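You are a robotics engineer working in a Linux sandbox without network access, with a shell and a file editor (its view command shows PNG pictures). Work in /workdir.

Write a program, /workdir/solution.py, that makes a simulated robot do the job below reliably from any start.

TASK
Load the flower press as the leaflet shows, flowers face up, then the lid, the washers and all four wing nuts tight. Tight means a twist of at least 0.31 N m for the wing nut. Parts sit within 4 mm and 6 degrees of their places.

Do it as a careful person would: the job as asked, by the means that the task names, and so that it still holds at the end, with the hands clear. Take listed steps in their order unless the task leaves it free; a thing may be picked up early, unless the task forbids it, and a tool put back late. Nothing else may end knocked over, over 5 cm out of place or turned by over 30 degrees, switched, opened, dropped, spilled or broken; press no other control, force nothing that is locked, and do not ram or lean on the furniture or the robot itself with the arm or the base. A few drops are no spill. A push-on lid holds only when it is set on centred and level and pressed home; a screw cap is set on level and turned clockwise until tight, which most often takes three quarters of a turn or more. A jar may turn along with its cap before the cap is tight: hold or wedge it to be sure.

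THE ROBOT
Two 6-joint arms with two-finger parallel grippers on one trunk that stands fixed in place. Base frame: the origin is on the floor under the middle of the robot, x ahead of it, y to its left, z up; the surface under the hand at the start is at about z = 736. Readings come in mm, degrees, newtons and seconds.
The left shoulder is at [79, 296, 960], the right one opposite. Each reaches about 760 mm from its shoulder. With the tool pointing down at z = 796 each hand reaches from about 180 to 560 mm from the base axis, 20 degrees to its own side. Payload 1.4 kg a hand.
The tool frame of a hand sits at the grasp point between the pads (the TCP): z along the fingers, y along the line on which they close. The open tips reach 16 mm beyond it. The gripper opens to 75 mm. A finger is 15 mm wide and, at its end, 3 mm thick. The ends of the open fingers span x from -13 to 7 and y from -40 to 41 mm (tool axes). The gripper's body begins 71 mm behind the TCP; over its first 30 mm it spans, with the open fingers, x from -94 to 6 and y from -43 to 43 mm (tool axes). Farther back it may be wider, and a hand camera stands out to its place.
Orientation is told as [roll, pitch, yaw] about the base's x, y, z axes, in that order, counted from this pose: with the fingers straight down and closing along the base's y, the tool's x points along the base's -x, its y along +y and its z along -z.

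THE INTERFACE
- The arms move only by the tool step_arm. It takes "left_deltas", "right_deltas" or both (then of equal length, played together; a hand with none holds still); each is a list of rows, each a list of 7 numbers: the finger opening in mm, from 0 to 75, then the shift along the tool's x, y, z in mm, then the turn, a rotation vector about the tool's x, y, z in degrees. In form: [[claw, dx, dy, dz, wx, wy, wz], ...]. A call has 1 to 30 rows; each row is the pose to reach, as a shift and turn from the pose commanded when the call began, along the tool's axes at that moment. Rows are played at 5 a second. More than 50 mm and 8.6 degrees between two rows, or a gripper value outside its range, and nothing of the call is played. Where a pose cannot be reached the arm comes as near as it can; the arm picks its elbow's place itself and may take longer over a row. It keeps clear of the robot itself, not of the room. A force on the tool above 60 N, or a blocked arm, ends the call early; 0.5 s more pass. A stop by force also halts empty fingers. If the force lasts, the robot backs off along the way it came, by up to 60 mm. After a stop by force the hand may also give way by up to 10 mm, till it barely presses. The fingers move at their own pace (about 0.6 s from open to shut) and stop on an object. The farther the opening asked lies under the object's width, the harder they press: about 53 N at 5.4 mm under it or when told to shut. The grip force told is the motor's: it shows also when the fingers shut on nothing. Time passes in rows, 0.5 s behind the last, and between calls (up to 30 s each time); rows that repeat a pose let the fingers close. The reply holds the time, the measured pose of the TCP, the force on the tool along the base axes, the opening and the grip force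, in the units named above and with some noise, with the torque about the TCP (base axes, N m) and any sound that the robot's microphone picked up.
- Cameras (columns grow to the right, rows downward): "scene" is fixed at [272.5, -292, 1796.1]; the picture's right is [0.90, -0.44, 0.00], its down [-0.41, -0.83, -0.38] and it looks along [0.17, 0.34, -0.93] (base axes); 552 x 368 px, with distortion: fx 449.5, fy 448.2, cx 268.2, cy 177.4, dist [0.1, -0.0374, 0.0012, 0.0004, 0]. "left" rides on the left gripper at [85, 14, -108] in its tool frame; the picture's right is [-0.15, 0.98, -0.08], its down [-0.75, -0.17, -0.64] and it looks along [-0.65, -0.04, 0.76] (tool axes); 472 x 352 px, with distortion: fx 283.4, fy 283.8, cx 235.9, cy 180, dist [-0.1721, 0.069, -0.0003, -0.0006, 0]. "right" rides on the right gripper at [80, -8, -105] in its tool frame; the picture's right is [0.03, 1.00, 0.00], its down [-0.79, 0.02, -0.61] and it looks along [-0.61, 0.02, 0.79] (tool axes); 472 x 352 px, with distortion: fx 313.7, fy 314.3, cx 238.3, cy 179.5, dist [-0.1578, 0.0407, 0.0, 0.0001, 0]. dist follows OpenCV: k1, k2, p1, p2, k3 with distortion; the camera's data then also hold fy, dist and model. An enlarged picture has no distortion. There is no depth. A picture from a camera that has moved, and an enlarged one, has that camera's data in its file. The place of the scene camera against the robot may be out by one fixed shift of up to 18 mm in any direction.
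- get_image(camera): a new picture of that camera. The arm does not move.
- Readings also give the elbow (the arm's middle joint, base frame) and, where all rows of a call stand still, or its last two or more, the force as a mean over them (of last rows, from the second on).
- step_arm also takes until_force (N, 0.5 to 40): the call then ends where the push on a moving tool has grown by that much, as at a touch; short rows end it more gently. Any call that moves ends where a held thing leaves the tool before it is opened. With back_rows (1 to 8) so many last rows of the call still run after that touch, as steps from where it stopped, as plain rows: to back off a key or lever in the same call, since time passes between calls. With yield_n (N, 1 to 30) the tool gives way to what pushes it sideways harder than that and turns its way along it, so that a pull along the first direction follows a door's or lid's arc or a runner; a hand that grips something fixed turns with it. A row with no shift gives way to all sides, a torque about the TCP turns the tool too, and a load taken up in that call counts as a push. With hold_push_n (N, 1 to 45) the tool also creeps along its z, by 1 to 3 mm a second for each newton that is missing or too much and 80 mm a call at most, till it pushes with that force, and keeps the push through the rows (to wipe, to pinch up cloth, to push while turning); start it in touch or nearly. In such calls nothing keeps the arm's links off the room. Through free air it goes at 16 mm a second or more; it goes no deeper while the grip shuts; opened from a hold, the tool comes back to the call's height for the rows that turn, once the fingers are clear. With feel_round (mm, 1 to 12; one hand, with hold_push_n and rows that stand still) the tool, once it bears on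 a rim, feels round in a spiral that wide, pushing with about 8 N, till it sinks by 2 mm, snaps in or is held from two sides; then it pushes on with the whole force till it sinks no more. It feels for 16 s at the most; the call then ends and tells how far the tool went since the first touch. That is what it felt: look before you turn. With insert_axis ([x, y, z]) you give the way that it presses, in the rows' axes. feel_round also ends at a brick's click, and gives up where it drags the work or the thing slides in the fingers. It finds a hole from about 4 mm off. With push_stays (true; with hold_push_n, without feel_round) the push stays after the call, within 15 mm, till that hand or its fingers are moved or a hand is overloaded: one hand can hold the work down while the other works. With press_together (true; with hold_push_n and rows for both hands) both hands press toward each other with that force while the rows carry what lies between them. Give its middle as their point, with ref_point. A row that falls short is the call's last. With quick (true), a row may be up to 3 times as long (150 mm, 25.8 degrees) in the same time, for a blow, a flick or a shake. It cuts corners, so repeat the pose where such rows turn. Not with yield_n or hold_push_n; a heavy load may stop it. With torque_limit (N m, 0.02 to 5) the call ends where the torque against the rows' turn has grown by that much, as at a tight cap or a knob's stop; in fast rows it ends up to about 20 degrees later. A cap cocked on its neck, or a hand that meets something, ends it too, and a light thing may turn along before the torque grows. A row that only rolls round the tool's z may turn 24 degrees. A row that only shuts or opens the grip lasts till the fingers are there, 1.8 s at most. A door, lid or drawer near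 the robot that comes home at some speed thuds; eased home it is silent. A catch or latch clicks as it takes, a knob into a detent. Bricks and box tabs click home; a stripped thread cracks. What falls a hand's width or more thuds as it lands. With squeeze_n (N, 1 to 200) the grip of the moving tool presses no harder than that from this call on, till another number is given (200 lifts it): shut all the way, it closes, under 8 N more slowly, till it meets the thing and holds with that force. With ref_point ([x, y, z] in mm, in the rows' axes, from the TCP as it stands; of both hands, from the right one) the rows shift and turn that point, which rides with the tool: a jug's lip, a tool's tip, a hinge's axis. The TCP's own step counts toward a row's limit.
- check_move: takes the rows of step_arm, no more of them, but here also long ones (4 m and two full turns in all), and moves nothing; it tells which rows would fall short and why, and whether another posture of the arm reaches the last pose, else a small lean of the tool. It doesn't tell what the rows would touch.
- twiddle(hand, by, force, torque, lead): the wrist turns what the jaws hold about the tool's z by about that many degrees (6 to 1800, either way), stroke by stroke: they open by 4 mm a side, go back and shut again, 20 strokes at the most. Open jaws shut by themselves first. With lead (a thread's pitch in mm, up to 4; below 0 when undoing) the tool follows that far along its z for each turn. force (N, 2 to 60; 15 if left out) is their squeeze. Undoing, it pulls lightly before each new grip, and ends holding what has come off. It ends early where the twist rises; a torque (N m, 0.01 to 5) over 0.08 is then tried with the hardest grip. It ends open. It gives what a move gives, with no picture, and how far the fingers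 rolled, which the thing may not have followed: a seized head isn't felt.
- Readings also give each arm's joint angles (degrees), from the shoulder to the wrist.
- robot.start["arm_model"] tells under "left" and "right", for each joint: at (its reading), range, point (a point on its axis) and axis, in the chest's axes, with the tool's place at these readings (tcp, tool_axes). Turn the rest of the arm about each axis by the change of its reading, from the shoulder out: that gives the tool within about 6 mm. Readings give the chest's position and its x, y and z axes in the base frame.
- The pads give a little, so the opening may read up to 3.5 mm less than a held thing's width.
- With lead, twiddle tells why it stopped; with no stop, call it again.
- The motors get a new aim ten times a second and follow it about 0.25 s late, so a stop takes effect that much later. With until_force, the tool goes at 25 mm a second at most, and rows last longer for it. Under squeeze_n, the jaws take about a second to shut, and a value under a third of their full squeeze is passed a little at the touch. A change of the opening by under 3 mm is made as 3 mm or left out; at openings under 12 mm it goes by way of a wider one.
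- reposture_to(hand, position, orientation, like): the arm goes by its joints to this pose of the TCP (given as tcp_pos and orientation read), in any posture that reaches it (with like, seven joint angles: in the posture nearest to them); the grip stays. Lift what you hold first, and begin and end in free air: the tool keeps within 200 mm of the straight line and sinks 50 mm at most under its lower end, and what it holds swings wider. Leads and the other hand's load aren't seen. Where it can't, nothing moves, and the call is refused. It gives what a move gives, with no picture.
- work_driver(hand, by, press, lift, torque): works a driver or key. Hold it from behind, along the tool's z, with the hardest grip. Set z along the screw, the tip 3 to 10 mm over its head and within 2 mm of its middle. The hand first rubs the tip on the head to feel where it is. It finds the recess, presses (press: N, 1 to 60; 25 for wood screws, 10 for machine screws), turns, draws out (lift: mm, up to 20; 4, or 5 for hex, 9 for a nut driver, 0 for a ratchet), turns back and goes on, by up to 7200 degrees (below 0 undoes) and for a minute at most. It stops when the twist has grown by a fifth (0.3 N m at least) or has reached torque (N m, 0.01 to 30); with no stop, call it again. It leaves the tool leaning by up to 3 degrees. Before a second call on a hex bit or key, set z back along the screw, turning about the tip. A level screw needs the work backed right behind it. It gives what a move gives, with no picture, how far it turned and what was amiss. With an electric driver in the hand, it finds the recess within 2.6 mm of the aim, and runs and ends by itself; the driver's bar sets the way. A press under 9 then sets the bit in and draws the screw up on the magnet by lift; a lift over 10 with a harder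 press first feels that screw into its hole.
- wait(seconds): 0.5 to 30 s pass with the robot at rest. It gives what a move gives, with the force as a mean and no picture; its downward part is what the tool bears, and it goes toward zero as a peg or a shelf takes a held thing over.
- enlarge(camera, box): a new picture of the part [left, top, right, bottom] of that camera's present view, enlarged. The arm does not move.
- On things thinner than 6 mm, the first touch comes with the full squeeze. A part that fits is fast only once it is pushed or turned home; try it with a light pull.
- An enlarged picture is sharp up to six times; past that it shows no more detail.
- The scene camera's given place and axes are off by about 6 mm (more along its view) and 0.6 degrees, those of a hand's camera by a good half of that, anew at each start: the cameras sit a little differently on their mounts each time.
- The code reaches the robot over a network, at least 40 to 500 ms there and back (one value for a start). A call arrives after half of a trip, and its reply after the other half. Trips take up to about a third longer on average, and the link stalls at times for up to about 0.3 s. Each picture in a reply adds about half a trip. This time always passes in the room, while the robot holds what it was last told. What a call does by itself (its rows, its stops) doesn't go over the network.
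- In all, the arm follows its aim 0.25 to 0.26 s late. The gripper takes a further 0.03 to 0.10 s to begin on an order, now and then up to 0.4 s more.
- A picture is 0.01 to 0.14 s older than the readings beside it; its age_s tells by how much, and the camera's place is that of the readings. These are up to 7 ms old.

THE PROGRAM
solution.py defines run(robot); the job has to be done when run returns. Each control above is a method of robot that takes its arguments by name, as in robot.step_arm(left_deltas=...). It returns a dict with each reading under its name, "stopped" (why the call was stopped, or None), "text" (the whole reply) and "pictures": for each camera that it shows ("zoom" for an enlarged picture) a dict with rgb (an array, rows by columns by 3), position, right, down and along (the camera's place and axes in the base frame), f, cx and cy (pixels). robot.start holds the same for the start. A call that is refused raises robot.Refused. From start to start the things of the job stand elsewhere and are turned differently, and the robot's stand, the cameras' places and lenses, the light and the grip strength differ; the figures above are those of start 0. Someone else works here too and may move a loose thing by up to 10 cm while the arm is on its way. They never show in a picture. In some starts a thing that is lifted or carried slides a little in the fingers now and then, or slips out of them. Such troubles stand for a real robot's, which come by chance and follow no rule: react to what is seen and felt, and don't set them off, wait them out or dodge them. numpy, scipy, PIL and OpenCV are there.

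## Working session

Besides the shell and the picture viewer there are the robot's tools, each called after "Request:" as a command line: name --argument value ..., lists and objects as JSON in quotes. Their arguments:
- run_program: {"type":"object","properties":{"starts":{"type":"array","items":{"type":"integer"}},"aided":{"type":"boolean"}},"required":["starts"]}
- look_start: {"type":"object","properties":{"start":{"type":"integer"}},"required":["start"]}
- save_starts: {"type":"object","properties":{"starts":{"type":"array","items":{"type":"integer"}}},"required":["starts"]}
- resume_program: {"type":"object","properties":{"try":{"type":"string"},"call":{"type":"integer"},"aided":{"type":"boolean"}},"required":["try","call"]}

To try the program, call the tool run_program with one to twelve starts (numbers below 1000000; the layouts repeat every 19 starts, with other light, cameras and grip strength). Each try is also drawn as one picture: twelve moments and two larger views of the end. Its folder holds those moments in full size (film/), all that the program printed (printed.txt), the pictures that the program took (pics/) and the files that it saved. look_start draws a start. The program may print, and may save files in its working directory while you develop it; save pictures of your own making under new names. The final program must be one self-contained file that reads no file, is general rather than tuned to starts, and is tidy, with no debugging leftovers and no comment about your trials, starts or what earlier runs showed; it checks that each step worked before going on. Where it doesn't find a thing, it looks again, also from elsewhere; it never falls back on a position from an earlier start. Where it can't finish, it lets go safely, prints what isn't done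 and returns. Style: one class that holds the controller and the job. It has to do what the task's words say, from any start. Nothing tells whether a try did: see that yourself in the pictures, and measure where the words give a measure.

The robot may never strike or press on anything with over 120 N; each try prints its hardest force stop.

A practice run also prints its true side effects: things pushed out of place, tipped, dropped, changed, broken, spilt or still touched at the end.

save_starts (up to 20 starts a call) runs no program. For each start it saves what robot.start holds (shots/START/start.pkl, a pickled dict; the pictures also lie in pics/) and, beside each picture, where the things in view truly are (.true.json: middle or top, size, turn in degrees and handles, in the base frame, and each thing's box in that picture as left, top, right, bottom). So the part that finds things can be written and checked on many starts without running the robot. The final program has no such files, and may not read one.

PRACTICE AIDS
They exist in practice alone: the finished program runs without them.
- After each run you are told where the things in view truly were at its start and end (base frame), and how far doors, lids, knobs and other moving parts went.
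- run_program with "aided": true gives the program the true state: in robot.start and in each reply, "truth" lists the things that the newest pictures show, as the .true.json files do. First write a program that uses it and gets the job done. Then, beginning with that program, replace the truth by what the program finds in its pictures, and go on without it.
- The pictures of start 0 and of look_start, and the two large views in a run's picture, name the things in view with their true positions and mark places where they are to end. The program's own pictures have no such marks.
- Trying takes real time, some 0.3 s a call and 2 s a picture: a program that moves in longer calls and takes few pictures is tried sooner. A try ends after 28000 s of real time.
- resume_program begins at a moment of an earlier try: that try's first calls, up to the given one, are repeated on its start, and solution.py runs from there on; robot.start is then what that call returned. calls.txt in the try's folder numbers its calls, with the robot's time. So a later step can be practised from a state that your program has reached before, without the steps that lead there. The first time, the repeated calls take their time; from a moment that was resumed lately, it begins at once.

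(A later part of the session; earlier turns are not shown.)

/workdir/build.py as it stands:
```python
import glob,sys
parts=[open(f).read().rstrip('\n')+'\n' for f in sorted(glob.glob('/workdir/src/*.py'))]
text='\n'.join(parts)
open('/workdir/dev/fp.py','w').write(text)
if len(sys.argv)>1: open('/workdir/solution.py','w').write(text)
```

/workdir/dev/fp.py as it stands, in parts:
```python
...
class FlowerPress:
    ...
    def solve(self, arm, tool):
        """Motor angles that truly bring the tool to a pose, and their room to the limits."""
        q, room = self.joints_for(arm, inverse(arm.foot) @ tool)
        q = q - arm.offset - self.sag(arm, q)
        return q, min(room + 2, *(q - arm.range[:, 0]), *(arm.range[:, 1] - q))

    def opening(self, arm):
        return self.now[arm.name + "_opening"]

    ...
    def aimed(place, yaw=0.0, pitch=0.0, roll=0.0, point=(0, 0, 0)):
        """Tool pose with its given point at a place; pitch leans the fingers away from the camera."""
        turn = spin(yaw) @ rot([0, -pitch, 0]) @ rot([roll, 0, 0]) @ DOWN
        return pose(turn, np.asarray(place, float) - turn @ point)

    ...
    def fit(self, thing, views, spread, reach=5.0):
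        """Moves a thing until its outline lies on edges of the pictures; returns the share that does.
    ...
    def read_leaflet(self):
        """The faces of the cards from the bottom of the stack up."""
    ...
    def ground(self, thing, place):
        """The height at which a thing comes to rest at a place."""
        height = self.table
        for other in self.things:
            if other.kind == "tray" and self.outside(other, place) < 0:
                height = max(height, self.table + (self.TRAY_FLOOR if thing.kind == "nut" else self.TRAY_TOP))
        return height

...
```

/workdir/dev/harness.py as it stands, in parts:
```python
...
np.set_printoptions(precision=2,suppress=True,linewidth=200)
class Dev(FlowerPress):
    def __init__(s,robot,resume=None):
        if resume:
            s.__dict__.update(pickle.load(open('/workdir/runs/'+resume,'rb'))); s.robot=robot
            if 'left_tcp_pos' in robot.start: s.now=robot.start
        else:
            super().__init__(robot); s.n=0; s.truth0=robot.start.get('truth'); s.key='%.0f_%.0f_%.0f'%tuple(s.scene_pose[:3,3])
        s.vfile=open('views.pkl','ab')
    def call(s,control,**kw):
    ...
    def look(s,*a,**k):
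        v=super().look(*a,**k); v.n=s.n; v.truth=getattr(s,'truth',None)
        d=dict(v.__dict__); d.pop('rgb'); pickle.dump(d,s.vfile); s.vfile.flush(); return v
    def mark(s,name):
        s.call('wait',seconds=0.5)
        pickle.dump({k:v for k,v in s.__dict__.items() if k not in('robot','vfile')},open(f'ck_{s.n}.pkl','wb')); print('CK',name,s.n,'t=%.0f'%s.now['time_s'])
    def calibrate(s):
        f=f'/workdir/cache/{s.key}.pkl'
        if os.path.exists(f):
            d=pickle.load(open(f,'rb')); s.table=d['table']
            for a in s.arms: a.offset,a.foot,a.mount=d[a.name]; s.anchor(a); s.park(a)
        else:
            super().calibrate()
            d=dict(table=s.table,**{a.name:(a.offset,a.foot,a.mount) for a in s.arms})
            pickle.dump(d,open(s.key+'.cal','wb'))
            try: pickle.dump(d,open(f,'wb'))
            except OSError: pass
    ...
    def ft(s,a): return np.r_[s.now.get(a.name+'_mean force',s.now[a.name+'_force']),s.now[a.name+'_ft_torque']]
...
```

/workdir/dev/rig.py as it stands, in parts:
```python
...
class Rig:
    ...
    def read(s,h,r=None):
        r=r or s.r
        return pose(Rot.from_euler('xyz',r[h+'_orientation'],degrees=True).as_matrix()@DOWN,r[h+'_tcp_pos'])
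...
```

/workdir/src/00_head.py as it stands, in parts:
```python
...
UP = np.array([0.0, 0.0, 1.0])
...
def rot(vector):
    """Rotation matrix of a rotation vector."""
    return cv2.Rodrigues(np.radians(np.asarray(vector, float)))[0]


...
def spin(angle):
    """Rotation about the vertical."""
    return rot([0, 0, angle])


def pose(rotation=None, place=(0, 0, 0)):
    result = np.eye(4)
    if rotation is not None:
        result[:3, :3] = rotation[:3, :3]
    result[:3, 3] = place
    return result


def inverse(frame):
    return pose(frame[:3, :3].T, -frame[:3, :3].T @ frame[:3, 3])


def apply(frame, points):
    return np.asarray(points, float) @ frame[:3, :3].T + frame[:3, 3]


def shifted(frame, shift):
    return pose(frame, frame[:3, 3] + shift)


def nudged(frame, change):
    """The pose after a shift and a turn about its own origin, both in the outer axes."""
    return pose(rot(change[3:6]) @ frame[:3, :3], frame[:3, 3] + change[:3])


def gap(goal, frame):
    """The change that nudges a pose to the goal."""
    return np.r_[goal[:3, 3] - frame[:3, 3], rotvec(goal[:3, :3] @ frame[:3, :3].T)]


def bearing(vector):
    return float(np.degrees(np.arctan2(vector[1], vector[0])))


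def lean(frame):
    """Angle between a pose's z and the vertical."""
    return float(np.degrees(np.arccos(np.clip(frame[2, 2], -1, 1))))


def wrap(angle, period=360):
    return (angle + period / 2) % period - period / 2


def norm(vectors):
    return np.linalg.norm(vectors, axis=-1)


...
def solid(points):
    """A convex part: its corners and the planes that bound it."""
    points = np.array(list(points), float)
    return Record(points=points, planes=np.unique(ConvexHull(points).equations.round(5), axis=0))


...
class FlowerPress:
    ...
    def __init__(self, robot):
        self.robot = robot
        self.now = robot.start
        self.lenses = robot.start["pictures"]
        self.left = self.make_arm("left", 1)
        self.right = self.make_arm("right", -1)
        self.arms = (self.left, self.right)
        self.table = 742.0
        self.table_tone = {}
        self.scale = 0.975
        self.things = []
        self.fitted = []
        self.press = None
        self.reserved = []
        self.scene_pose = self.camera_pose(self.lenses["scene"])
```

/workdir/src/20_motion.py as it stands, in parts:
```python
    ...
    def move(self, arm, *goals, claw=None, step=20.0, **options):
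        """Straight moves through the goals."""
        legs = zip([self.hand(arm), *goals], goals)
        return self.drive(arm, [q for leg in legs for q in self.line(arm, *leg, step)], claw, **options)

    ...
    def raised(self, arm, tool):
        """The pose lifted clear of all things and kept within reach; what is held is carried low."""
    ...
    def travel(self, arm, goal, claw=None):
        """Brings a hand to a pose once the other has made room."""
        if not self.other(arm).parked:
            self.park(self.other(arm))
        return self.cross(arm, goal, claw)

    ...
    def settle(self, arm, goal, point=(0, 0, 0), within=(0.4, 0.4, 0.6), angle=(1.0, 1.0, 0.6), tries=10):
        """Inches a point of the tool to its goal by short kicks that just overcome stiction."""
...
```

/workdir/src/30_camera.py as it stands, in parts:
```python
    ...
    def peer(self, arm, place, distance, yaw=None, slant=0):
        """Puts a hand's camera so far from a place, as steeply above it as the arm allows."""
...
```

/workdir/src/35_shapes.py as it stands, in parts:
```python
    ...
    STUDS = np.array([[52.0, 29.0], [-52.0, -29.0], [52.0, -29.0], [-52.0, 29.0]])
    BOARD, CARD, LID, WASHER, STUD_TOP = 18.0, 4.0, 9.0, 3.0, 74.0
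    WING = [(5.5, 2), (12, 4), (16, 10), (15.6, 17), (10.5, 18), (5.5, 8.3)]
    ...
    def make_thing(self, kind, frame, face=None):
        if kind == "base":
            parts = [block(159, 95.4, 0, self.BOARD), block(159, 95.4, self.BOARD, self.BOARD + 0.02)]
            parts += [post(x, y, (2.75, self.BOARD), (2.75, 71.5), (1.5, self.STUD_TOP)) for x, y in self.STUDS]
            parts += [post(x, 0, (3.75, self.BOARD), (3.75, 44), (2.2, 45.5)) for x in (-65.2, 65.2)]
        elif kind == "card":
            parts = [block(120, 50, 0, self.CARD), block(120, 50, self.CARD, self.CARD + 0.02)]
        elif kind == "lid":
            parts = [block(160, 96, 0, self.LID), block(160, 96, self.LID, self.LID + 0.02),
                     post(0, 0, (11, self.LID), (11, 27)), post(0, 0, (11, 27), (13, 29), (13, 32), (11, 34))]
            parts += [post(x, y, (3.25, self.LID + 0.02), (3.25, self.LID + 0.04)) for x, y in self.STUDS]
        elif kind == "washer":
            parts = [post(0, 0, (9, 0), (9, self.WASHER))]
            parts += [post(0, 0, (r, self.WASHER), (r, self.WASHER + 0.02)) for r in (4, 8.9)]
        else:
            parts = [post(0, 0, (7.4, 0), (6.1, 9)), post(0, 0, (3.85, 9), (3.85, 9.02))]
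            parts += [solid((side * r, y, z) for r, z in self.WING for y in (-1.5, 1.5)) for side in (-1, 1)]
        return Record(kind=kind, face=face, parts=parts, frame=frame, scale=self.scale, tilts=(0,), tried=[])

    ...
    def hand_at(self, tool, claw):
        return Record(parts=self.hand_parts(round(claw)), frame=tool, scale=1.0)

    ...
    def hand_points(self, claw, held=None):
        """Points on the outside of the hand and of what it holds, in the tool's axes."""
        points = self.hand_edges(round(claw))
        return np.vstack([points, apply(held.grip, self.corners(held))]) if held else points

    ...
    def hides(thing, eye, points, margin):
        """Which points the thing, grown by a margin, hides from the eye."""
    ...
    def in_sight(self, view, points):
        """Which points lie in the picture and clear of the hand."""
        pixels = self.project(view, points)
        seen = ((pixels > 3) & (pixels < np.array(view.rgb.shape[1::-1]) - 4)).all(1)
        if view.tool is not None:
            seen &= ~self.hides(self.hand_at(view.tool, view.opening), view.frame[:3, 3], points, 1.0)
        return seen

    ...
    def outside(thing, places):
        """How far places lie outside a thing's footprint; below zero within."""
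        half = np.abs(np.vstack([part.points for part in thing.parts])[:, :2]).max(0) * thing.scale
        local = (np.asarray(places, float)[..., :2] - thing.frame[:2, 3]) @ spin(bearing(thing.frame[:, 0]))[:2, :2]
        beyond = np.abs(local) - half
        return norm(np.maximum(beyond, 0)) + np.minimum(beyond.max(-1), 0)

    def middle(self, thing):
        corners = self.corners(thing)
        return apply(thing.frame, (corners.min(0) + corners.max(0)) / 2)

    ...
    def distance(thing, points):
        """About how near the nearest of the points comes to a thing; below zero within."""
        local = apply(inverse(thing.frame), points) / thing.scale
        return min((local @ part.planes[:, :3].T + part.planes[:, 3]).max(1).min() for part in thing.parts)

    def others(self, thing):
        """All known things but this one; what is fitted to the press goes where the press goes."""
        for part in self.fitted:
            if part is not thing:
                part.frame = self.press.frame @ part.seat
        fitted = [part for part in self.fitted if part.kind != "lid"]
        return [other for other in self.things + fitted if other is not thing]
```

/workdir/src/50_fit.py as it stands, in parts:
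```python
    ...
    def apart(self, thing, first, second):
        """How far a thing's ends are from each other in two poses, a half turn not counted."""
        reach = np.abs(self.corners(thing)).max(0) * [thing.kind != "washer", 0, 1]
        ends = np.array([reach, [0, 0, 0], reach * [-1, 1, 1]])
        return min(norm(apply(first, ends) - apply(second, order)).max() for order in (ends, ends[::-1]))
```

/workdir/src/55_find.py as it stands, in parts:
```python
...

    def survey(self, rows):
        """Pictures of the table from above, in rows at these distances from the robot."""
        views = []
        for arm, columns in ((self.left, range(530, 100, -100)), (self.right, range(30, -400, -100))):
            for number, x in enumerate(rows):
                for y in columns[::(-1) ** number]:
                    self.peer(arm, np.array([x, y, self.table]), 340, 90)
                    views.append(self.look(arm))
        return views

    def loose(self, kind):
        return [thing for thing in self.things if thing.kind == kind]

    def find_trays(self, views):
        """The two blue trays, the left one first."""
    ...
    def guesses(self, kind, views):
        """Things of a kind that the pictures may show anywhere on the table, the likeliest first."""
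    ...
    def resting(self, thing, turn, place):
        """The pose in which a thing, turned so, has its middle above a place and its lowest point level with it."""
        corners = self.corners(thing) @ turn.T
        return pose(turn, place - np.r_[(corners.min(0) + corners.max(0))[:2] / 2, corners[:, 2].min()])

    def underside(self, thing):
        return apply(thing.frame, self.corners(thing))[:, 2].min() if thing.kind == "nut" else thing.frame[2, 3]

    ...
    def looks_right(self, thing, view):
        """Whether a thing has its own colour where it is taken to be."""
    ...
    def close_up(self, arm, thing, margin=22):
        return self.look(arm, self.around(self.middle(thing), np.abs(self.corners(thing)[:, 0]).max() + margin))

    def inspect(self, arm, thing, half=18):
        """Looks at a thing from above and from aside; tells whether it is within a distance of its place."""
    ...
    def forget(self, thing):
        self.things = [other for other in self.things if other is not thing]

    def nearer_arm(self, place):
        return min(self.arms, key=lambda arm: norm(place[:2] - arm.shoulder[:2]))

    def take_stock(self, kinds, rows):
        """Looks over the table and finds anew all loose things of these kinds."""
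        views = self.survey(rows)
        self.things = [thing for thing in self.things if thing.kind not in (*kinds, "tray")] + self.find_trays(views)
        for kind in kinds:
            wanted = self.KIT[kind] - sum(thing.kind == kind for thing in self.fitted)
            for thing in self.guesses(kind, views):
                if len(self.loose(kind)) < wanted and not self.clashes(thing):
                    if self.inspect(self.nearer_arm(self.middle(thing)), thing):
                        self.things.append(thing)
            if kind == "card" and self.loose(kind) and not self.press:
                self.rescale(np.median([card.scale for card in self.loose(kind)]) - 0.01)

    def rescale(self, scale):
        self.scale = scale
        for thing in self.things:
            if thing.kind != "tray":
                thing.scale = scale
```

```bash
cd /workdir && cat > src/60_hands.py <<'E'
    # ------------------------------------------------------------------ grasping

    SQUEEZE = {"card": 7, "lid": 50, "washer": 20, "nut": 25, "base": 25, "tray": 50}

    def clearance(self, tool, claw, held=None):
        """How much room the hand has beside it in a pose; its fingertips may just touch the ground."""
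        hand = self.hand_at(shifted(tool, 3 * UP), claw)
        points = apply(hand.frame, self.hand_points(claw))
        room = points[:, 2].min() - self.table
        for other in self.others(held):
            near = points[self.outside(other, points) < 25]
            if len(near):
                room = min(room, self.distance(other, near), self.distance(hand, apply(other.frame, self.corners(other))))
        return room

    def strain(self, arm, tool, claw, held=None):
        """A cost for a pose that grows as reach and room get tight, and is infinite where they fail."""
        reach = min(self.solve(arm, shifted(tool, height * UP))[1] for height in (0, 45))
        room = self.clearance(tool, claw, held) if reach > 3 else 0
        return 20 / min(reach, 25) + 10 / min(room, 5) if room > 2 else np.inf

    def holds(self, thing):
        """Ways to take a thing: the spot under the fingertips, the hand's yaw against the thing's,
        how far ahead of the spot the fingers are, their pitch, roll and opening, and a cost."""
        around = range(0, 360, 15)
        if thing.kind == "tray":
            rim = thing.parts[1].points[:, 0].mean()
            return [((rim, y, 6), yaw, 0, 0, 0, 26, 0) for y in (-70, 0, 70) for yaw in (-90, 90)]
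        if thing.kind == "base":
            pairs = product((-52, 52), (0, 180), (0, 15, 30))
            return ([((x, 0, 54), yaw, 0, pitch, 0, 75, pitch / 20) for x, yaw, pitch in pairs]
                    + [((x, y, 58), yaw, 0, 35, 0, 26, 12) for x, y in self.STUDS for yaw in around[::2]])
        if thing.kind == "card":
            return [((0, 0, low), yaw, -13, 5, roll, 68, low + abs(roll))
                    for low, yaw, roll in product((-3, 0), (0, 180), (0, -3, 3)) if low or not roll]
        if thing.kind == "lid":
            return [((0, 0, 19), yaw, 0, pitch, 0, 50, pitch / 10 + abs(wrap(yaw - 90, 180)) / 60)
                    for yaw, pitch in product(around, range(0, 45, 8))]
        if thing.kind == "washer":
            return [((0, 0, low), yaw, 0, pitch, roll, 32, low + pitch / 5 + abs(roll) / 3)
                    for low, yaw, pitch, roll in product((-3, -0.4), around, range(0, 45, 8), (0, -7, 7))
                    if low < -1 or not roll]
        if lean(thing.frame) < 45:
            return [((0, 0, low), yaw, ahead, pitch, 0, 18, low / 3 + pitch / 5 + 2 * (ahead < 0))
                    for (low, ahead), yaw, pitch in product(((8.5, 14), (11, 13), (13.5, 12), (11, -13)),
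                                                            (0, 180), (0, 15, 30))]
        return [((0, 0, 13), 90 * side, 0, pitch, 0, claw, 11 - side * pitch / 4 - claw / 8)
                for side, pitch, claw in product((-1, 1), (-38, -32, -20, 0, 20, 35, 45), (39, 45))]

    def choose_grasp(self, thing, errand):
        """The best hand and grasp for a thing, or None; errand gives the cost of what follows."""
        best = None
        for spot, yaw, ahead, pitch, roll, claw, cost in sorted(self.holds(thing), key=lambda hold: hold[-1]):
            yaw += bearing(thing.frame[:, 0])
            place = apply(thing.frame, np.multiply(spot, thing.scale)) + spin(yaw)[:, 0] * ahead
            lowest = self.underside(thing) - 0.4 if lean(thing.frame) > 45 else place[2]
            tool = self.aimed(place, yaw, pitch, roll, point=(0.5 + pitch / 18, 0, 10))
            tool = shifted(tool, UP * (lowest - apply(tool, [(7.3, 0, 14), (-5, 0, 14)])[:, 2].min()))
            grip = inverse(tool) @ thing.frame
            cost += 3 * sum(norm(gap(grip, tried)) < 3 for tried in thing.tried)
            for arm in self.arms if best is None or cost + 2.8 < best.cost else ():
                total = cost + self.strain(arm, tool, claw)
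                if total < (best.cost if best else np.inf):
                    total += errand(arm, thing, grip)
                if total < (best.cost if best else np.inf):
                    best = Record(arm=arm, grip=grip, claw=claw, cost=total)
                    best.dbg = (arm.name, spot, round(yaw), ahead, pitch, roll, claw, round(total, 1))  # DEV
        print('grasp', thing.kind, self.middle(thing), best and best.dbg)  # DEV
        return best

    def seize(self, thing, grasp):
        """Closes a hand on a thing, unless the thing is no longer where it was."""
        def goal(height=0):
            return shifted(thing.frame @ inverse(grasp.grip), height * UP)

        def seen(reach):
            return self.fit(thing, [self.close_up(arm, thing, 10)], [2, 2, 0.1, 0, 0, 3], reach) > 0.5

        arm, expected = grasp.arm, thing.frame
        self.travel(arm, goal(35), grasp.claw)
        there = seen(8) if thing.kind == "tray" else self.spot(thing, [self.close_up(arm, thing)])
        if not there or self.apart(thing, expected, thing.frame) > 12:
            return False
        thing.tried.append(grasp.grip)
        self.move(arm, goal(22), goal(1), step=5)
        for _ in range(2):
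            if not seen(4):
                self.move(arm, goal(35))
                return False
            self.settle(arm, goal(), within=0.7, angle=1.0, tries=3)
        self.grip(arm, 0, squeeze_n=self.SQUEEZE[thing.kind])
        seen(4)
        thing.grip = inverse(self.hand(arm)) @ thing.frame
        print('  seized', self.opening(arm), gap(thing.grip, grasp.grip))  # DEV
        return True

    def pick_up(self, thing, errand):
        """Lifts a thing; returns the arm that holds it, or None once the thing has been looked for anew."""
        grasp = self.choose_grasp(thing, errand)
        if grasp and self.seize(thing, grasp):
            grasp.arm.held = thing
            if self.move(grasp.arm, shifted(self.hand(grasp.arm), 25 * UP), step=5) and self.see_held(grasp.arm):
                return grasp.arm
            self.let_go(grasp.arm)
        if not self.inspect(self.nearer_arm(self.middle(thing)), thing):
            self.forget(thing)
        return None

    def see_held(self, arm, views=None, spread=(2, 0.7, 0.7, 1, 2, 1.5)):
        """Measures how a thing sits in the fingers; tells whether it is still there."""
        thing, tool, found = arm.held, self.hand(arm), []
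        thing.frame = tool @ thing.grip
        views = views or [self.close_up(arm, thing, 12)]
        for x, pitch in product((0, -5, 5), (0, -10, 10)):
            thing.frame = tool @ nudged(thing.grip, np.array([x, 0, 0, 0, pitch, 0]))
            found.append((self.fit(thing, views, np.multiply(spread, 2 if found else 1), 4, tool), thing.frame))
            if found[0][0] > 0.72:
                break
        support, thing.frame = max(found, key=lambda pair: pair[0])
        print('   held %.2f %d' % (support, len(found)), gap(inverse(tool) @ thing.frame, thing.grip), self.opening(arm))  # DEV
        if support > 0.55:
            thing.grip = inverse(tool) @ thing.frame
        return support > 0.55

    def let_go(self, arm):
        """Opens a hand a little and draws it up."""
        if arm.held:
            arm.held.frame = self.hand(arm) @ arm.held.grip
        self.grip(arm, min(75, max(self.opening(arm) + 12, 18)))
        arm.held = None
        self.move(arm, shifted(self.hand(arm), 35 * UP), step=8)

    def fetch(self, kind, face, errand):
        """Gets a loose thing of a kind into a hand, wherever it has got to; returns that arm."""
        searches = 0
        for _ in range(14):
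            choice = [thing for thing in self.loose(kind) if thing.face == face]
            if not choice:
                searches += 1
                if searches > 3:
                    break
                self.take_stock([kind], [(500,), (250, 420, 590), (300, 470)][searches - 1])
                continue
            thing = min(choice, key=lambda thing: thing.frame[0, 3] + 100 * len(thing.tried))
            if lean(thing.frame) > 45:
                self.set_aside(thing)
                continue
            arm = self.pick_up(thing, errand)
            if arm:
                return arm
        raise RuntimeError(f"no {face or kind} could be {'picked up' if choice else 'found'}")

    def set_aside(self, nut):
        """Puts a nut on a free spot near the robot, as nearly upright as the hand can turn it."""
        def berth(arm, thing, grip):
            spots = np.array(list(product(range(200, 330, 20), range(-370, -150, 20), [self.table + 0.5])))
            room = np.min([self.outside(other, spots) for other in self.others(thing)], axis=0)
            merit = np.minimum(room, 50) - np.abs(norm((spots - arm.shoulder)[:, :2]) - 280) / 8
            for tilt in (0, 12, 22, 30, 38, *thing.tilts):
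                turn = rot([tilt, 0, 0])
                lowest = apply(self.resting(thing, turn, 0) @ inverse(grip), self.hand_points(44))[:, 2].min()
                for spot in spots[np.argsort(-merit)[:6]] if lowest > (3 if 0 < tilt < 45 else -1) else []:
                    tools = [self.resting(thing, spin(yaw) @ turn, spot) @ inverse(grip) for yaw in range(0, 360, 15)]
                    costs = [self.strain(arm, tool, 44, thing) + (tilt > 45) * 5 * (tool @ grip)[0, 2] for tool in tools]
                    if min(costs) < np.inf:
                        return min(costs) + tilt / 10, tools[np.argmin(costs)]
            return np.inf, None

        arm = self.pick_up(nut, lambda *how: berth(*how)[0])
        if not arm:
            return
        tool = berth(arm, nut, nut.grip)[1]
        tool = shifted(self.hand(arm), -24 * UP) if tool is None else tool
        if self.travel(arm, shifted(tool, 15 * UP)) and self.move(arm, tool, step=4):
            self.settle(arm, tool, within=(3, 3, 0.8), angle=2, tries=2)
        self.let_go(arm)
        nut.tried = []
        if not self.inspect(arm, nut, 25):
            self.forget(nut)
E
cat > src/70_arrange.py <<'E'
    # ------------------------------------------------------------------ bringing the work within reach

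    def footprint(self, thing, frame):
        half = np.abs(self.corners(thing)).max(0)
        steps = np.linspace(-1, 1, 13)
        return apply(frame, np.array([*product(steps, (-1, 1), [0]), *product((-1, 1), steps, [0])]) * half)

    def route(self, thing, goal):
        """Poses by which a thing slides to a goal, as clear of the other large things as may be."""
        fixed = [other for other in self.others(thing) if other.kind in ("tray", "base", "lid", "card")
                 and self.outside(thing, self.middle(other)) > 0]
        whole, routes = gap(goal, thing.frame), []
        for share, aside, turn in product((0.3, 0.6, 0.9), range(-90, 91, 15), (0, 0.3, 0.7)):
            via = nudged(thing.frame, whole * np.repeat([share, turn], 3) + [0, aside, 0, 0, 0, 0])
            poses = [nudged(start, gap(end, start) * k / 8)
                     for start, end in ((thing.frame, via), (via, goal)) for k in range(1, 9)]
            prints = np.array([self.footprint(thing, frame) for frame in poses])
            room = np.min([np.full(16, 25)] + [self.outside(other, prints).min(1) for other in fixed], axis=0)
            routes.append((np.exp(-room / 6).sum() + abs(aside) / 100, poses))
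        return min(routes, key=lambda pair: pair[0])[1]

    def drag(self, thing, goal):
        """Clears the way, then slides a thing toward a goal for as far as one grasp allows."""
        def reached(arm, grip):
            return [*(self.solve(arm, frame @ inverse(grip))[1] > 3 for frame in route), False].index(False)

        route = self.route(thing, goal)
        swept = [Record(parts=thing.parts, scale=thing.scale, frame=frame) for frame in route]
        for _ in range(10):
            in_way = [nut for nut in self.loose("nut") if self.outside(thing, self.middle(nut)) > 0
                      and min(self.outside(ghost, self.middle(nut)) for ghost in swept[1:]) < 32]
            if in_way:
                self.set_aside(min(in_way, key=lambda nut: len(nut.tried)))
        grasp = self.choose_grasp(thing, lambda arm, _, grip: len(route) - reached(arm, grip))
        if grasp and self.seize(thing, grasp):
            arm = grasp.arm
            steps = route[:max(1, reached(arm, thing.grip))]
            level = [shifted(frame, UP * (thing.frame - frame)[2, 3]) for frame in steps]
            self.move(arm, *(frame @ inverse(thing.grip) for frame in level), step=8)
            self.relocate(thing, self.hand(arm) @ thing.grip)
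            self.let_go(arm)
            thing.tried = []

    def relocate(self, thing, frame):
        """Notes that a thing has slid to a new pose, with all that lies on it."""
        frame = pose(spin(bearing(frame[:, 0])), np.r_[frame[:2, 3], thing.frame[2, 3]])
        for other in self.others(thing):
            if other.kind not in ("tray", "base") and self.outside(thing, self.middle(other)) < 0:
                other.frame = frame @ inverse(thing.frame) @ other.frame
        thing.frame = frame

    def tray_berth(self, tray, site):
        """The nearest pose of the card tray in which all cards are in reach and the press has room."""
        cards = np.array([card.frame[:3, 3] for card in self.loose("card") if self.outside(tray, card.frame[:3, 3]) < 0]
                         + [tray.frame[:3, 3]])
        choices = []
        for x, y in product(range(-260, 1, 10), range(-150, 200, 10)):
            frame = shifted(tray.frame, [x, y, 0])
            edge = self.footprint(tray, frame)
            faults = [norm((cards + [x, y, 0] - self.left.shoulder)[:, :2]).max() - 490,
                      125 - norm(edge - site[:3, 3]).min(), 190 - edge[:, 0].min(), frame[1, 3] - 410]
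            choices.append((np.hypot(x, y) + 20 * np.maximum(faults, 0).sum(), frame))
        return min(choices, key=lambda pair: pair[0])[1]

    def shift_tray(self, tray, goal):
        for _ in range(4):
            if norm(self.footprint(tray, goal) - self.footprint(tray, tray.frame)).max() < 25:
                return
            self.drag(tray, goal)
            self.take_stock([], [tray.frame[0, 3] - 30], [self.left])
        raise RuntimeError("the card tray could not be slid to its place")

    def shift_press(self, goal):
        for _ in range(6):
            if abs(wrap(bearing(goal[:, 0]) - bearing(self.press.frame[:, 0]))) > 90:
                goal = goal @ pose(spin(180))
            off = gap(goal, self.press.frame)
            if norm(off[:2]) < 25 and abs(off[5]) < 10:
                return
            self.drag(self.press, goal)
            self.find_press()
        raise RuntimeError("the press could not be slid within reach")

    def find_press(self):
        """Finds the press again, with a hand that is free."""
        arm = self.nearer_arm(self.press.frame[:3, 3])
        arm = self.other(arm) if arm.held else arm
        if not any(self.inspect(arm, self.press, half) for half in (40, 130, 200)):
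            raise RuntimeError("the press is no longer to be found")

    def measure_press(self):
        """Gets the kit's size and the press's height from pictures all around."""
        views = []
        for arm in self.arms:
            for yaw, slant in ((90, 0), (0, 30), (45, 42), (135, 18)):
                self.peer(arm, self.middle(self.press), 230, yaw, slant)
                views.append(self.close_up(arm, self.press))
        for reach in (5, 2):
            support = self.fit(self.press, views, [2, 2, 1.5, 0, 0, 2, 0.02], reach)
        print('measure', support, self.scale, self.press.scale, self.press.frame[:3, 3] - self.table * UP)  # DEV
        if support < 0.7:
            self.press.scale, self.press.frame[2, 3] = self.scale, self.table
            self.find_press()
        self.rescale(self.press.scale)
        return support >= 0.7
E
cat > src/80_load.py <<'E'
    # ------------------------------------------------------------------ loading the press

    PROBES = [(0, 0), (1.6, 0), (-1.6, 0), (0, 1.2), (0, -1.2), (3.2, 0), (-3.2, 0)]

    def seats(self, kind, place, face):
        """The poses on the press in which a part may end; all flowers point the same way."""
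        yaws = range(0, 360, 180 if kind in ("card", "lid") else 15)
        flowers = [part for part in self.fitted if part.face not in (None, "spacer")]
        if flowers and face not in (None, "spacer"):
            yaws = [bearing(flowers[0].seat[:, 0])]
        return [pose(spin(yaw), np.multiply(place, self.scale)) for yaw in yaws]

    def install(self, kind, place, face=None):
        """Fetches a part and sets it on the press, until it is seen to sit there."""
        def best_seat(arm, thing, grip):
            claw = {"card": 60, "lid": 36, "washer": 28, "nut": 18}[kind]
            tools = [shifted(self.press.frame @ seat @ inverse(grip), 4 * UP) for seat in seats]
            costs = [self.strain(arm, tool, claw, thing) for tool in tools]
            return min(costs), seats[np.argmin(costs)]

        seats = self.seats(kind, place, face)
        for _ in range(6):
            arm = self.fetch(kind, face, lambda *how: best_seat(*how)[0])
            part = arm.held
            part.seat = best_seat(arm, part, part.grip)[1]
            self.lower_onto_studs(arm, part)
            self.let_go(arm)
            if self.sits(arm, part):
                self.forget(part)
                self.fitted.append(part)
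                if kind == "lid":
                    on_top = [solid(apply(part.seat, piece.points * self.scale) / self.scale) for piece in part.parts]
                    self.press.parts = on_top + self.press.parts
                return part
            if not self.inspect(arm, part, 30):
                self.forget(part)
        raise RuntimeError(f"the {face or kind} could not be set on the press")

    def lower_onto_studs(self, arm, part):
        """Threads the held part past the tips of the studs and dowels and lowers it to its seat."""
        release = part.seat[2, 3] + {"card": 4.0, "washer": 4.0}.get(part.kind, 1.0)
        gates = [self.STUD_TOP] + [self.DOWEL_TOP] * (part.kind == "card")
        for gate in np.multiply(gates, self.scale):
            for probe in self.PROBES:
                if not self.line_up(arm, part, gate + 2.5):
                    return False
                aside = spin(bearing(self.hand(arm)[:, 0])) @ np.r_[probe, 0]
                below = max(gate - 5.5, release)
                for height in (gate + 2.5, max(gate - 1, below), below):
                    self.bring(arm, part, height, aside, 0.4 if height > gate else 0.8)
                if not self.see_held(arm, spread=(0.7, 0.5, 4, 1, 4, 1)):
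                    return False
                corners = apply(inverse(self.press.frame) @ part.frame, part.parts[0].points * [1, 1, 0] * part.scale)
                highest = corners[:, 2].max() if part.kind == "card" else corners[:, 2].mean()
                print('  gate %.1f' % (highest - below), gap(inverse(self.press.frame) @ part.frame, part.seat), self.ft(arm))  # DEV
                if highest < below + 2.5:
                    break
                self.bring(arm, part, gate + 4, aside, 2)
            else:
                raise RuntimeError(f"the {part.face or part.kind} does not go onto the studs")
        self.bring(arm, part, release, aside, 1.2)
        return True

    def over_seat(self, part, height, aside=(0, 0, 0)):
        """The tool's pose that has the held part at a height above the press's foot."""
        frame = shifted(self.press.frame @ part.seat, aside + UP * (height - part.seat[2, 3]))
        return frame @ inverse(part.grip)

    def bring(self, arm, part, height, aside, within):
        goal = self.over_seat(part, height, aside)
        if norm(gap(goal, self.hand(arm))[:3]) > 6:
            self.move(arm, goal, step=3)
        angle = within * np.array([1.5, 1.5, 0.8]) if part.kind in ("card", "lid") else 2.5
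        ok = self.settle(arm, goal, part.grip[:3, 3], (within, within, max(within, 0.8)), angle, 10 if within < 0.5 else 3)
        print('   bring %.1f' % height, ok, gap(goal @ part.grip, self.hand(arm) @ part.grip), self.n)  # DEV

    def lookout(self, arm, part, height):
        """A pose near the one over the seat from which the camera sees the studs past the held part."""
        studs = self.STUDS * self.scale if part.kind in ("card", "lid") else [part.seat[:2, 3]]
        marks = apply(self.press.frame, [(x + dx, y + dy, z * self.scale) for (x, y), dx, dy, z
                                         in product(studs, (-3, 3), (-3, 3), (60, 68, 75))])
        lens, choices = self.lenses[arm.name], []
        for x, y, z in product(*[(0, -12, 12, -40, 40, -60, 60)] * 2, (2, 16)) if part.kind != "card" else [(0, 0, 0)]:
            tool = self.over_seat(part, height + z, self.press.frame[:3, :3] @ [x, y, 0])
            view = Record(rgb=lens["rgb"], f=lens["f"], centre=np.array([lens["cx"], lens["cy"]]),
                          frame=tool @ arm.mount, tool=tool, opening=self.opening(arm))
            part.frame = tool @ part.grip
            seen = self.in_sight(view, marks) & ~self.hides(part, view.frame[:3, 3], marks, 1)
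            choices.append((seen.mean() - norm([x, y, z]) / 200 - (self.solve(arm, tool)[1] < 3), tool))
        return max(choices, key=lambda pair: pair[0])[1]

    def line_up(self, arm, part, height):
        """Measures the held part and the press in the same pictures; tells whether the part is still held."""
        for _ in range(8):
            goal, before = self.lookout(arm, part, height), self.over_seat(part, height)
            if norm(gap(goal, self.hand(arm))[:2]) > 70:
                self.travel(arm, shifted(goal, 6 * UP))
            elif part.kind == "card":
                self.bring(arm, part, height, (0, 0, 0), 0.45)
            else:
                self.move(arm, goal, step=5)
            part.frame = self.hand(arm) @ part.grip
            views = [self.look(arm)]
            ends = [(-55, 0, 0), (55, 0, 0)] if part.kind in ("card", "lid") else [(0, 0, 0)]
            for end in ends:
                places = apply(part.frame, end), apply(before @ part.grip, end) - 8 * UP
                views.append(self.look(arm, np.vstack([self.around(place, 40 if any(end) else 22) for place in places])))
            if not self.see_held(arm, views[1:]):
                return False
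            if not self.see_press(views[0]):
                self.find_press()
                continue
            support = self.fit(self.press, views[1:], [1, 1, 0.3, 0, 0, 0.7], 2)
            change = gap(self.over_seat(part, height), before)
            print('   press %.2f' % support, change, self.press.frame[2, 3] - self.table)  # DEV
            if norm(change) < 1.0:
                break
        return True

    def see_press(self, view):
        """Follows the press in a wide picture; tells whether it is still about where it was."""
        last = self.press.frame
        if self.fit(self.press, [view], [3, 3, 0.2, 0, 0, 2], 6) > 0.72:
            return True
        self.press.frame = last
        return self.spot(self.press, [view])

    def sits(self, arm, part):
        """Whether a part that was let go lies on its seat."""
        part.frame = self.press.frame @ part.seat
        self.move(arm, self.raised(arm, self.hand(arm)))
        if not self.see_press(self.look(arm)):
            self.find_press()
        part.frame = seat = self.press.frame @ part.seat
        view = self.close_up(arm, part, 12)
        if part.kind == "nut":
            there = self.spot(part, [view], 4)
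        else:
            support = self.fit(part, [view], [1.5, 1.5, 0.5, 1, 2, 2], 4)
            there = support > 0.55 and self.looks_right(part, view)
            print('   support %.2f' % support)  # DEV
        off = gap(part.frame, seat)
        print('  sits', there, off)  # DEV
        return there and norm(off[:3]) < 3.5 and lean(part.frame) < 5
E
cat > src/90_job.py <<'E'
    # ------------------------------------------------------------------ the job

    def get_to_know(self):
        self.faces = self.read_leaflet()
        for rows in ((490,), (330, 560)):
            if len(self.loose("tray")) < 2 or any(len(self.loose(kind)) < self.KIT[kind] for kind in list(self.KIT)[:4]):
                self.take_stock(["lid", "card", "base", "nut"], rows)
        if not self.loose("base") or len(self.loose("tray")) < 2:
            raise RuntimeError("the press and its two trays were not found")
        self.press = self.loose("base")[0]
        self.card_tray = max(self.loose("tray"), key=lambda tray: tray.frame[1, 3])
        self.tray_home = self.card_tray.frame

    def arrange(self):
        site = pose(spin(50), [285, -20, self.table])
        self.shift_tray(self.card_tray, self.tray_berth(self.card_tray, site))
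        for _ in range(3):
            self.shift_press(site)
            if self.measure_press():
                return
        raise RuntimeError("the press could not be measured")
E
python3 - <<'E'
t=open('src/55_find.py').read()
a=t.index("    def survey"); b=t.index("    def loose")
t=t[:a]+'''    def survey(self, rows, arms):
        """Pictures of the table from above, in rows at these distances from the robot."""
        views = []
        for arm in arms:
            columns = range(530, 50, -90) if arm is self.left else range(0, -400, -95)
            for number, x in enumerate(rows):
                for y in columns[::(-1) ** number]:
                    self.peer(arm, np.array([x, y, self.table]), 340, 90)
                    views.append(self.look(arm))
        return views

'''+t[b:]
t=t.replace('''    def take_stock(self, kinds, rows):
        """Looks over the table and finds anew all loose things of these kinds."""
        views = self.survey(rows)
        self.things = [thing for thing in self.things if thing.kind not in (*kinds, "tray")] + self.find_trays(views)
''','''    def take_stock(self, kinds, rows, arms=None):
        """Looks over the table for the trays and for the missing things of these kinds."""
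        views = self.survey(rows, arms or self.arms)
        for tray in self.find_trays(views):
            known = [other for other in self.loose("tray") if self.outside(other, tray.frame[:3, 3]) < 50]
            if known:
                self.relocate(known[0], tray.frame)
            else:
                self.things.append(tray)
''').replace('''            wanted = self.KIT[kind] - sum(thing.kind == kind for thing in self.fitted)
            for thing in self.guesses(kind, views):''','''            wanted = self.KIT[kind] - sum(thing.kind == kind for thing in self.fitted)
            for thing in self.guesses(kind, views) if len(self.loose(kind)) < wanted else []:''')
open('src/55_find.py','w').write(t)
t=open('src/35_shapes.py').read()
t=t.replace("WASHER, STUD_TOP = 18.0, 4.0, 9.0, 3.0, 74.0","WASHER, STUD_TOP, DOWEL_TOP = 18.0, 4.0, 9.0, 3.0, 74.0, 45.5").replace("(2.2, 45.5)","(2.2, self.DOWEL_TOP)")
open('src/35_shapes.py','w').write(t)
t=open('src/00_head.py').read().replace("        self.reserved = []\n","");open('src/00_head.py','w').write(t)
t=open('dev/harness.py').read()
t=t.replace("s.table=d['table']","s.table=d['table']; s.table_tone=d['tone']").replace("dict(table=s.table,","dict(table=s.table,tone=s.table_tone,")
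t=t.replace("print('CK',name,s.n,'t=%.0f'%s.now['time_s'])","print('CK',name,s.n,'t=%.0f real=%.0f'%(s.now['time_s'],time.time()-T0))").replace("class Dev(","T0=time.time()\nclass Dev(")
open('dev/harness.py','w').write(t)
E
mkdir -p old_cache && mv cache/* old_cache/; python3 build.py
cat > solution.py <<'E'
import sys; sys.path.insert(0,'/workdir/dev')
from harness import *
def run(robot):
    sys.stdout=open('log.txt','w',buffering=1)
    s=Dev(robot)
    try:
        s.calibrate(); s.mark('cal')
        s.get_to_know(); print(s.faces,s.scale,[(t.kind,t.face,s.middle(t).round()) for t in s.things]); s.mark('know')
        s.arrange(); s.mark('arranged')
    except Exception: traceback.print_exc(file=sys.stdout); s.mark('fail')
E
```

```text
(no output)
```

Request:
run_program --starts '[0,1,6]' --aided true

```text
start 0: the program ran to its end; ended at 493 s after 301 calls; force stops 0; side effects: none; picture: runs/015_start0/film.png
truly, at the start (base frame, mm): flower press base middle [547.0, 99.0, 772.0], turned 51.0 degrees; spacer card middle [609.0, 291.0, 751.0], turned -102.0 degrees; daisy blotter middle [679.0, 271.0, 751.0], turned 69.0 degrees; spacer card middle [457.0, 327.0, 751.0], turned 71.0 degrees; pansy blotter middle [636.0, 433.0, 751.0], turned -86.0 degrees; spacer card middle [560.0, 447.0, 751.0], turned 87.0 degrees; fern blotter middle [717.0, 417.0, 751.0], turned 83.0 degrees; spacer card middle [535.0, 310.0, 751.0], turned -102.0 degrees; flower press lid middle [602.0, -122.0, 767.0], turned -94.0 degrees; thick washer middle [534.0, -56.0, 752.0], turned -92.0 degrees; thick washer middle [532.0, -107.0, 752.0], turned 79.0 degrees; thick washer middle [529.0, -166.0, 752.0], turned -96.0 degrees; thick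 washer middle [525.0, -224.0, 752.0], turned -68.0 degrees; wing nut middle [404.0, -6.0, 742.0], turned 14.0 degrees; wing nut middle [448.0, -288.0, 742.0], turned 86.0 degrees; wing nut middle [386.0, -202.0, 741.0], turned -60.0 degrees
truly, at the end (base frame, mm): flower press base middle [296.0, -11.0, 772.0], turned 50.0 degrees; spacer card middle [436.0, 288.0, 751.0], turned -101.0 degrees; daisy blotter middle [506.0, 270.0, 751.0], turned 70.0 degrees; spacer card middle [283.0, 320.0, 751.0], turned 73.0 degrees; pansy blotter middle [460.0, 431.0, 751.0], turned -84.0 degrees; spacer card middle [383.0, 443.0, 751.0], turned 89.0 degrees; fern blotter middle [540.0, 418.0, 751.0], turned 85.0 degrees; spacer card middle [361.0, 305.0, 751.0], turned -101.0 degrees; flower press lid middle [602.0, -122.0, 767.0], turned -94.0 degrees; thick washer middle [534.0, -56.0, 752.0], turned -92.0 degrees; thick washer middle [532.0, -107.0, 752.0], turned 79.0 degrees; thick washer middle [529.0, -166.0, 752.0], turned -96.0 degrees; thick washer middle [525.0, -224.0, 752.0], turned -68.0 degrees; wing nut middle [386.0, -20.0, 742.0], turned 19.0 degrees; wing nut middle [448.0, -288.0, 742.0], turned 86.0 degrees; wing nut middle [386.0, -202.0, 741.0], turned -60.0 degrees

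start 1: the program ran to its end; ended at 421 s after 250 calls; force stops 0; side effects: none; picture: runs/015_start1/film.png
truly, at the start (base frame, mm): flower press base middle [532.0, 10.0, 779.0], turned 71.0 degrees; spacer card middle [418.0, 201.0, 761.0], turned 89.0 degrees; daisy blotter middle [564.0, 184.0, 761.0], turned 84.0 degrees; spacer card middle [639.0, 179.0, 761.0], turned 81.0 degrees; pansy blotter middle [505.0, 333.0, 761.0], turned -80.0 degrees; spacer card middle [492.0, 185.0, 761.0], turned 83.0 degrees; fern blotter middle [660.0, 317.0, 761.0], turned -108.0 degrees; spacer card middle [582.0, 323.0, 761.0], turned 80.0 degrees; flower press lid middle [537.0, -191.0, 777.0], turned -175.0 degrees; wing nut middle [414.0, -185.0, 757.0], turned -9.0 degrees; wing nut middle [413.0, -219.0, 757.0], turned 76.0 degrees; wing nut middle [394.0, -299.0, 753.0], turned -128.0 degrees; wing nut middle [474.0, -358.0, 757.0], turned 167.0 degrees; iron middle [283.0, 756.0, 958.0], turned -88.0 degrees; blotter tray middle [537.0, 258.0, 752.0], turned -96.0 degrees
truly, at the end (base frame, mm): flower press base middle [286.0, -30.0, 779.0], turned 48.0 degrees; spacer card middle [316.0, 210.0, 761.0], turned 90.0 degrees; daisy blotter middle [463.0, 198.0, 761.0], turned 86.0 degrees; spacer card middle [537.0, 195.0, 761.0], turned 83.0 degrees; pansy blotter middle [400.0, 345.0, 761.0], turned -79.0 degrees; spacer card middle [390.0, 196.0, 761.0], turned 85.0 degrees; fern blotter middle [555.0, 332.0, 761.0], turned -106.0 degrees; spacer card middle [477.0, 337.0, 761.0], turned 81.0 degrees; flower press lid middle [537.0, -191.0, 777.0], turned -175.0 degrees; wing nut middle [414.0, -185.0, 757.0], turned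 -9.0 degrees; wing nut middle [413.0, -219.0, 757.0], turned 76.0 degrees; wing nut middle [394.0, -299.0, 753.0], turned -128.0 degrees; wing nut middle [474.0, -358.0, 757.0], turned 167.0 degrees; blotter tray middle [433.0, 270.0, 752.0], turned -94.0 degrees; iron middle [283.0, 756.0, 958.0], turned -88.0 degrees; wing nut tray middle [530.0, -233.0, 752.0], turned -74.0 degrees

start 6: the program ran to its end; ended at 173 s after 116 calls; force stops 0; side effects: none; picture: runs/015_start6/film.png
truly, at the start (base frame, mm): flower press base middle [523.0, 34.0, 778.0], turned 130.0 degrees; spacer card middle [420.0, 225.0, 758.0], turned 78.0 degrees; daisy blotter middle [499.0, 221.0, 758.0], turned -88.0 degrees; spacer card middle [573.0, 217.0, 758.0], turned -81.0 degrees; pansy blotter middle [649.0, 209.0, 758.0], turned -66.0 degrees; spacer card middle [505.0, 366.0, 758.0], turned -96.0 degrees; fern blotter middle [655.0, 358.0, 758.0], turned -102.0 degrees; spacer card middle [579.0, 362.0, 758.0], turned -107.0 degrees; flower press lid middle [529.0, -264.0, 774.0], turned 52.0 degrees; thick washer middle [485.0, -143.0, 757.0], turned -97.0 degrees; thick washer middle [486.0, -199.0, 757.0], turned -77.0 degrees; wing nut middle [352.0, 188.0, 751.0], turned 27.0 degrees; wing nut middle [318.0, -256.0, 751.0], turned 131.0 degrees; wing nut middle [392.0, -241.0, 755.0], turned -50.0 degrees; wing nut middle [415.0, -282.0, 755.0], turned -31.0 degrees; iron middle [373.0, 812.0, 956.0], turned -95.0 degrees
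truly, at the end (base frame, mm): flower press base middle [523.0, 34.0, 778.0], turned 130.0 degrees; spacer card middle [420.0, 225.0, 758.0], turned 78.0 degrees; daisy blotter middle [499.0, 221.0, 758.0], turned -88.0 degrees; spacer card middle [573.0, 217.0, 758.0], turned -81.0 degrees; pansy blotter middle [649.0, 209.0, 758.0], turned -66.0 degrees; spacer card middle [505.0, 366.0, 758.0], turned -96.0 degrees; fern blotter middle [655.0, 358.0, 758.0], turned -102.0 degrees; spacer card middle [579.0, 362.0, 758.0], turned -107.0 degrees; flower press lid middle [529.0, -264.0, 774.0], turned 52.0 degrees; wing nut middle [352.0, 188.0, 751.0], turned 27.0 degrees; wing nut middle [318.0, -256.0, 751.0], turned 131.0 degrees; wing nut middle [392.0, -241.0, 755.0], turned -50.0 degrees; wing nut middle [415.0, -282.0, 755.0], turned -31.0 degrees; wing nut tray middle [498.0, -226.0, 749.0], turned -89.0 degrees; leaflet middle [802.0, 3.0, 875.0], turned -96.0 degrees; blotter tray middle [541.0, 291.0, 749.0], turned -95.0 degrees
```

```bash
cd /workdir && ls cache; cut -c1-220 runs/015_start0/log.txt | tail -n +8 | head -90; tail -n 12 runs/015_start6/log.txt | cut -c1-200
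```

```text
182_538_1632.pkl
225_573_1641.pkl
272_-292_1796.pkl
[ 0.9   0.68  0.81 -1.38  1.73  3.43 -0.28 -0.44  0.42  0.23 -1.33  1.75  3.76 -8.72  0.09  0.22 -0.35]
9
[0.18 0.07 0.1  0.1  0.03 0.19 1.42 1.07 1.1  0.04 0.04 0.41 0.14 0.25 0.02 0.12 0.15 1.1 ]
CK cal 94 t=136 real=137
   spot lid 0.62 0.96 [ 602.35 -118.89  766.97] 87 0
   spot card 0.74 0.86 [558.42 450.34 752.53] 87 0
   spot card 0.76 0.90 [534.84 313.23 751.68] 78 0
   spot card 0.80 0.90 [456.51 328.75 751.66] 72 0
   spot card 0.77 0.91 [609.17 294.3  751.57] 78 0
   spot card 0.67 0.80 [635.66 437.01 751.64] 94 0
   spot card 0.69 0.88 [715.96 420.87 752.46] 83 0
   spot card 0.74 0.89 [678.71 274.72 751.59] 69 0
   spot base 0.43 0.86 [547.6  101.44 773.88] 51 0
   spot nut 0.53 0.82 [ 387.64 -199.67  741.69] -60 116
   spot nut 0.44 0.64 [402.88  -3.68 742.9 ] 16 95
   spot nut 0.44 0.81 [ 450.01 -284.7   742.85] 87 95
   spot nut 0.63 0.88 [ 444.5  -195.66  748.58] -11 1
['spacer', 'daisy', 'spacer', 'pansy', 'spacer', 'fern', 'spacer'] 0.9945104682264199 [('tray', None, array([583., 371., 743.])), ('tray', None, array([ 543., -134.,  743.])), ('lid', None, array([ 602., -119.,  767.])),
CK know 177 t=271 real=246
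grasp tray [582.86 371.46 742.98] ('left', (np.float64(-147.83512330606712), 70, 6), 78, 0, 0, 0, 26, 2.8)
  seized 3.6 [ 0.83 -1.4   1.16 -0.41 -0.17  0.01]
grasp nut [402.88  -3.68 742.9 ] None
   spot nut 0.46 0.79 [404.22  -2.9  742.79] 15 95
grasp nut [404.22  -2.9  742.79] None
   spot nut 0.47 0.66 [402.77  -3.12 742.49] 15 98
grasp nut [402.77  -3.12 742.49] None
   spot nut 0.47 0.80 [403.52  -2.8  742.86] 14 95
grasp nut [403.52  -2.8  742.86] None
   spot nut 0.45 0.65 [402.45  -3.38 742.67] 14 96
grasp nut [402.45  -3.38 742.67] None
   spot nut 0.43 0.68 [402.51  -2.98 742.5 ] 16 98
grasp nut [402.51  -2.98 742.5 ] None
   spot nut 0.44 0.65 [402.62  -3.12 742.99] 15 95
grasp nut [402.62  -3.12 742.99] None
   spot nut 0.43 0.79 [403.82  -2.98 742.75] 15 96
grasp nut [403.82  -2.98 742.75] None
   spot nut 0.44 0.66 [402.23  -2.99 742.43] 14 98
grasp nut [402.23  -2.99 742.43] None
   spot nut 0.47 0.65 [402.19  -2.84 742.97] 14 95
grasp nut [402.19  -2.84 742.97] None
   spot nut 0.45 0.81 [403.88  -2.83 742.55] 16 95
grasp base [547.6  101.44 773.88] ('left', (-52, 0, 54), 231, 0, 0, 0, 75, np.float64(4.1))
   spot base 0.25 0.90 [547.39 104.13 774.14] 51 0
  seized 62.7 [-0.87 -0.2   0.17  0.25 -0.52 -0.03]
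  [257 step_arm] ["left hand out of reach, approached as far as the arm can: row 15 (row 15: the arm would meet the robot's body; short by 3.0 mm and 0.0 degrees)"]
   spot base 0.47 0.88 [307.68   5.51 773.29] 51 0
grasp base [307.68   5.51 773.29] ('right', (-52, 0, 54), 51, 0, 0, 0, 75, 2.8)
   spot base 0.43 0.89 [308.24   7.61 773.9 ] 51 0
  seized 62.7 [ 0.28 -0.07 -0.09  0.19 -0.11 -0.06]
   spot base 0.44 0.89 [295.96  -7.81 773.53] 51 0
measure 0.8669364921490397 0.9945104682264199 0.9951809471620666 [295.2   -8.64   1.1 ]
CK arranged 301 t=493 real=424
CK cal 94 t=151 real=150
Traceback (most recent call last):
  File "solution.py", line 8, in run
    s.get_to_know(); print(s.faces,s.scale,[(t.kind,t.face,s.middle(t).round()) for t in s.things]); s.mark('know')
    ~~~~~~~~~~~~~^^
  File "/workdir/dev/fp.py", line 1653, in get_to_know
    self.faces = self.read_leaflet()
                 ~~~~~~~~~~~~~~~~~^^
  File "/workdir/dev/fp.py", line 999, in read_leaflet
    raise RuntimeError("the leaflet could not be read")
RuntimeError: the leaflet could not be read
CK fail 116 t=173 real=168
```

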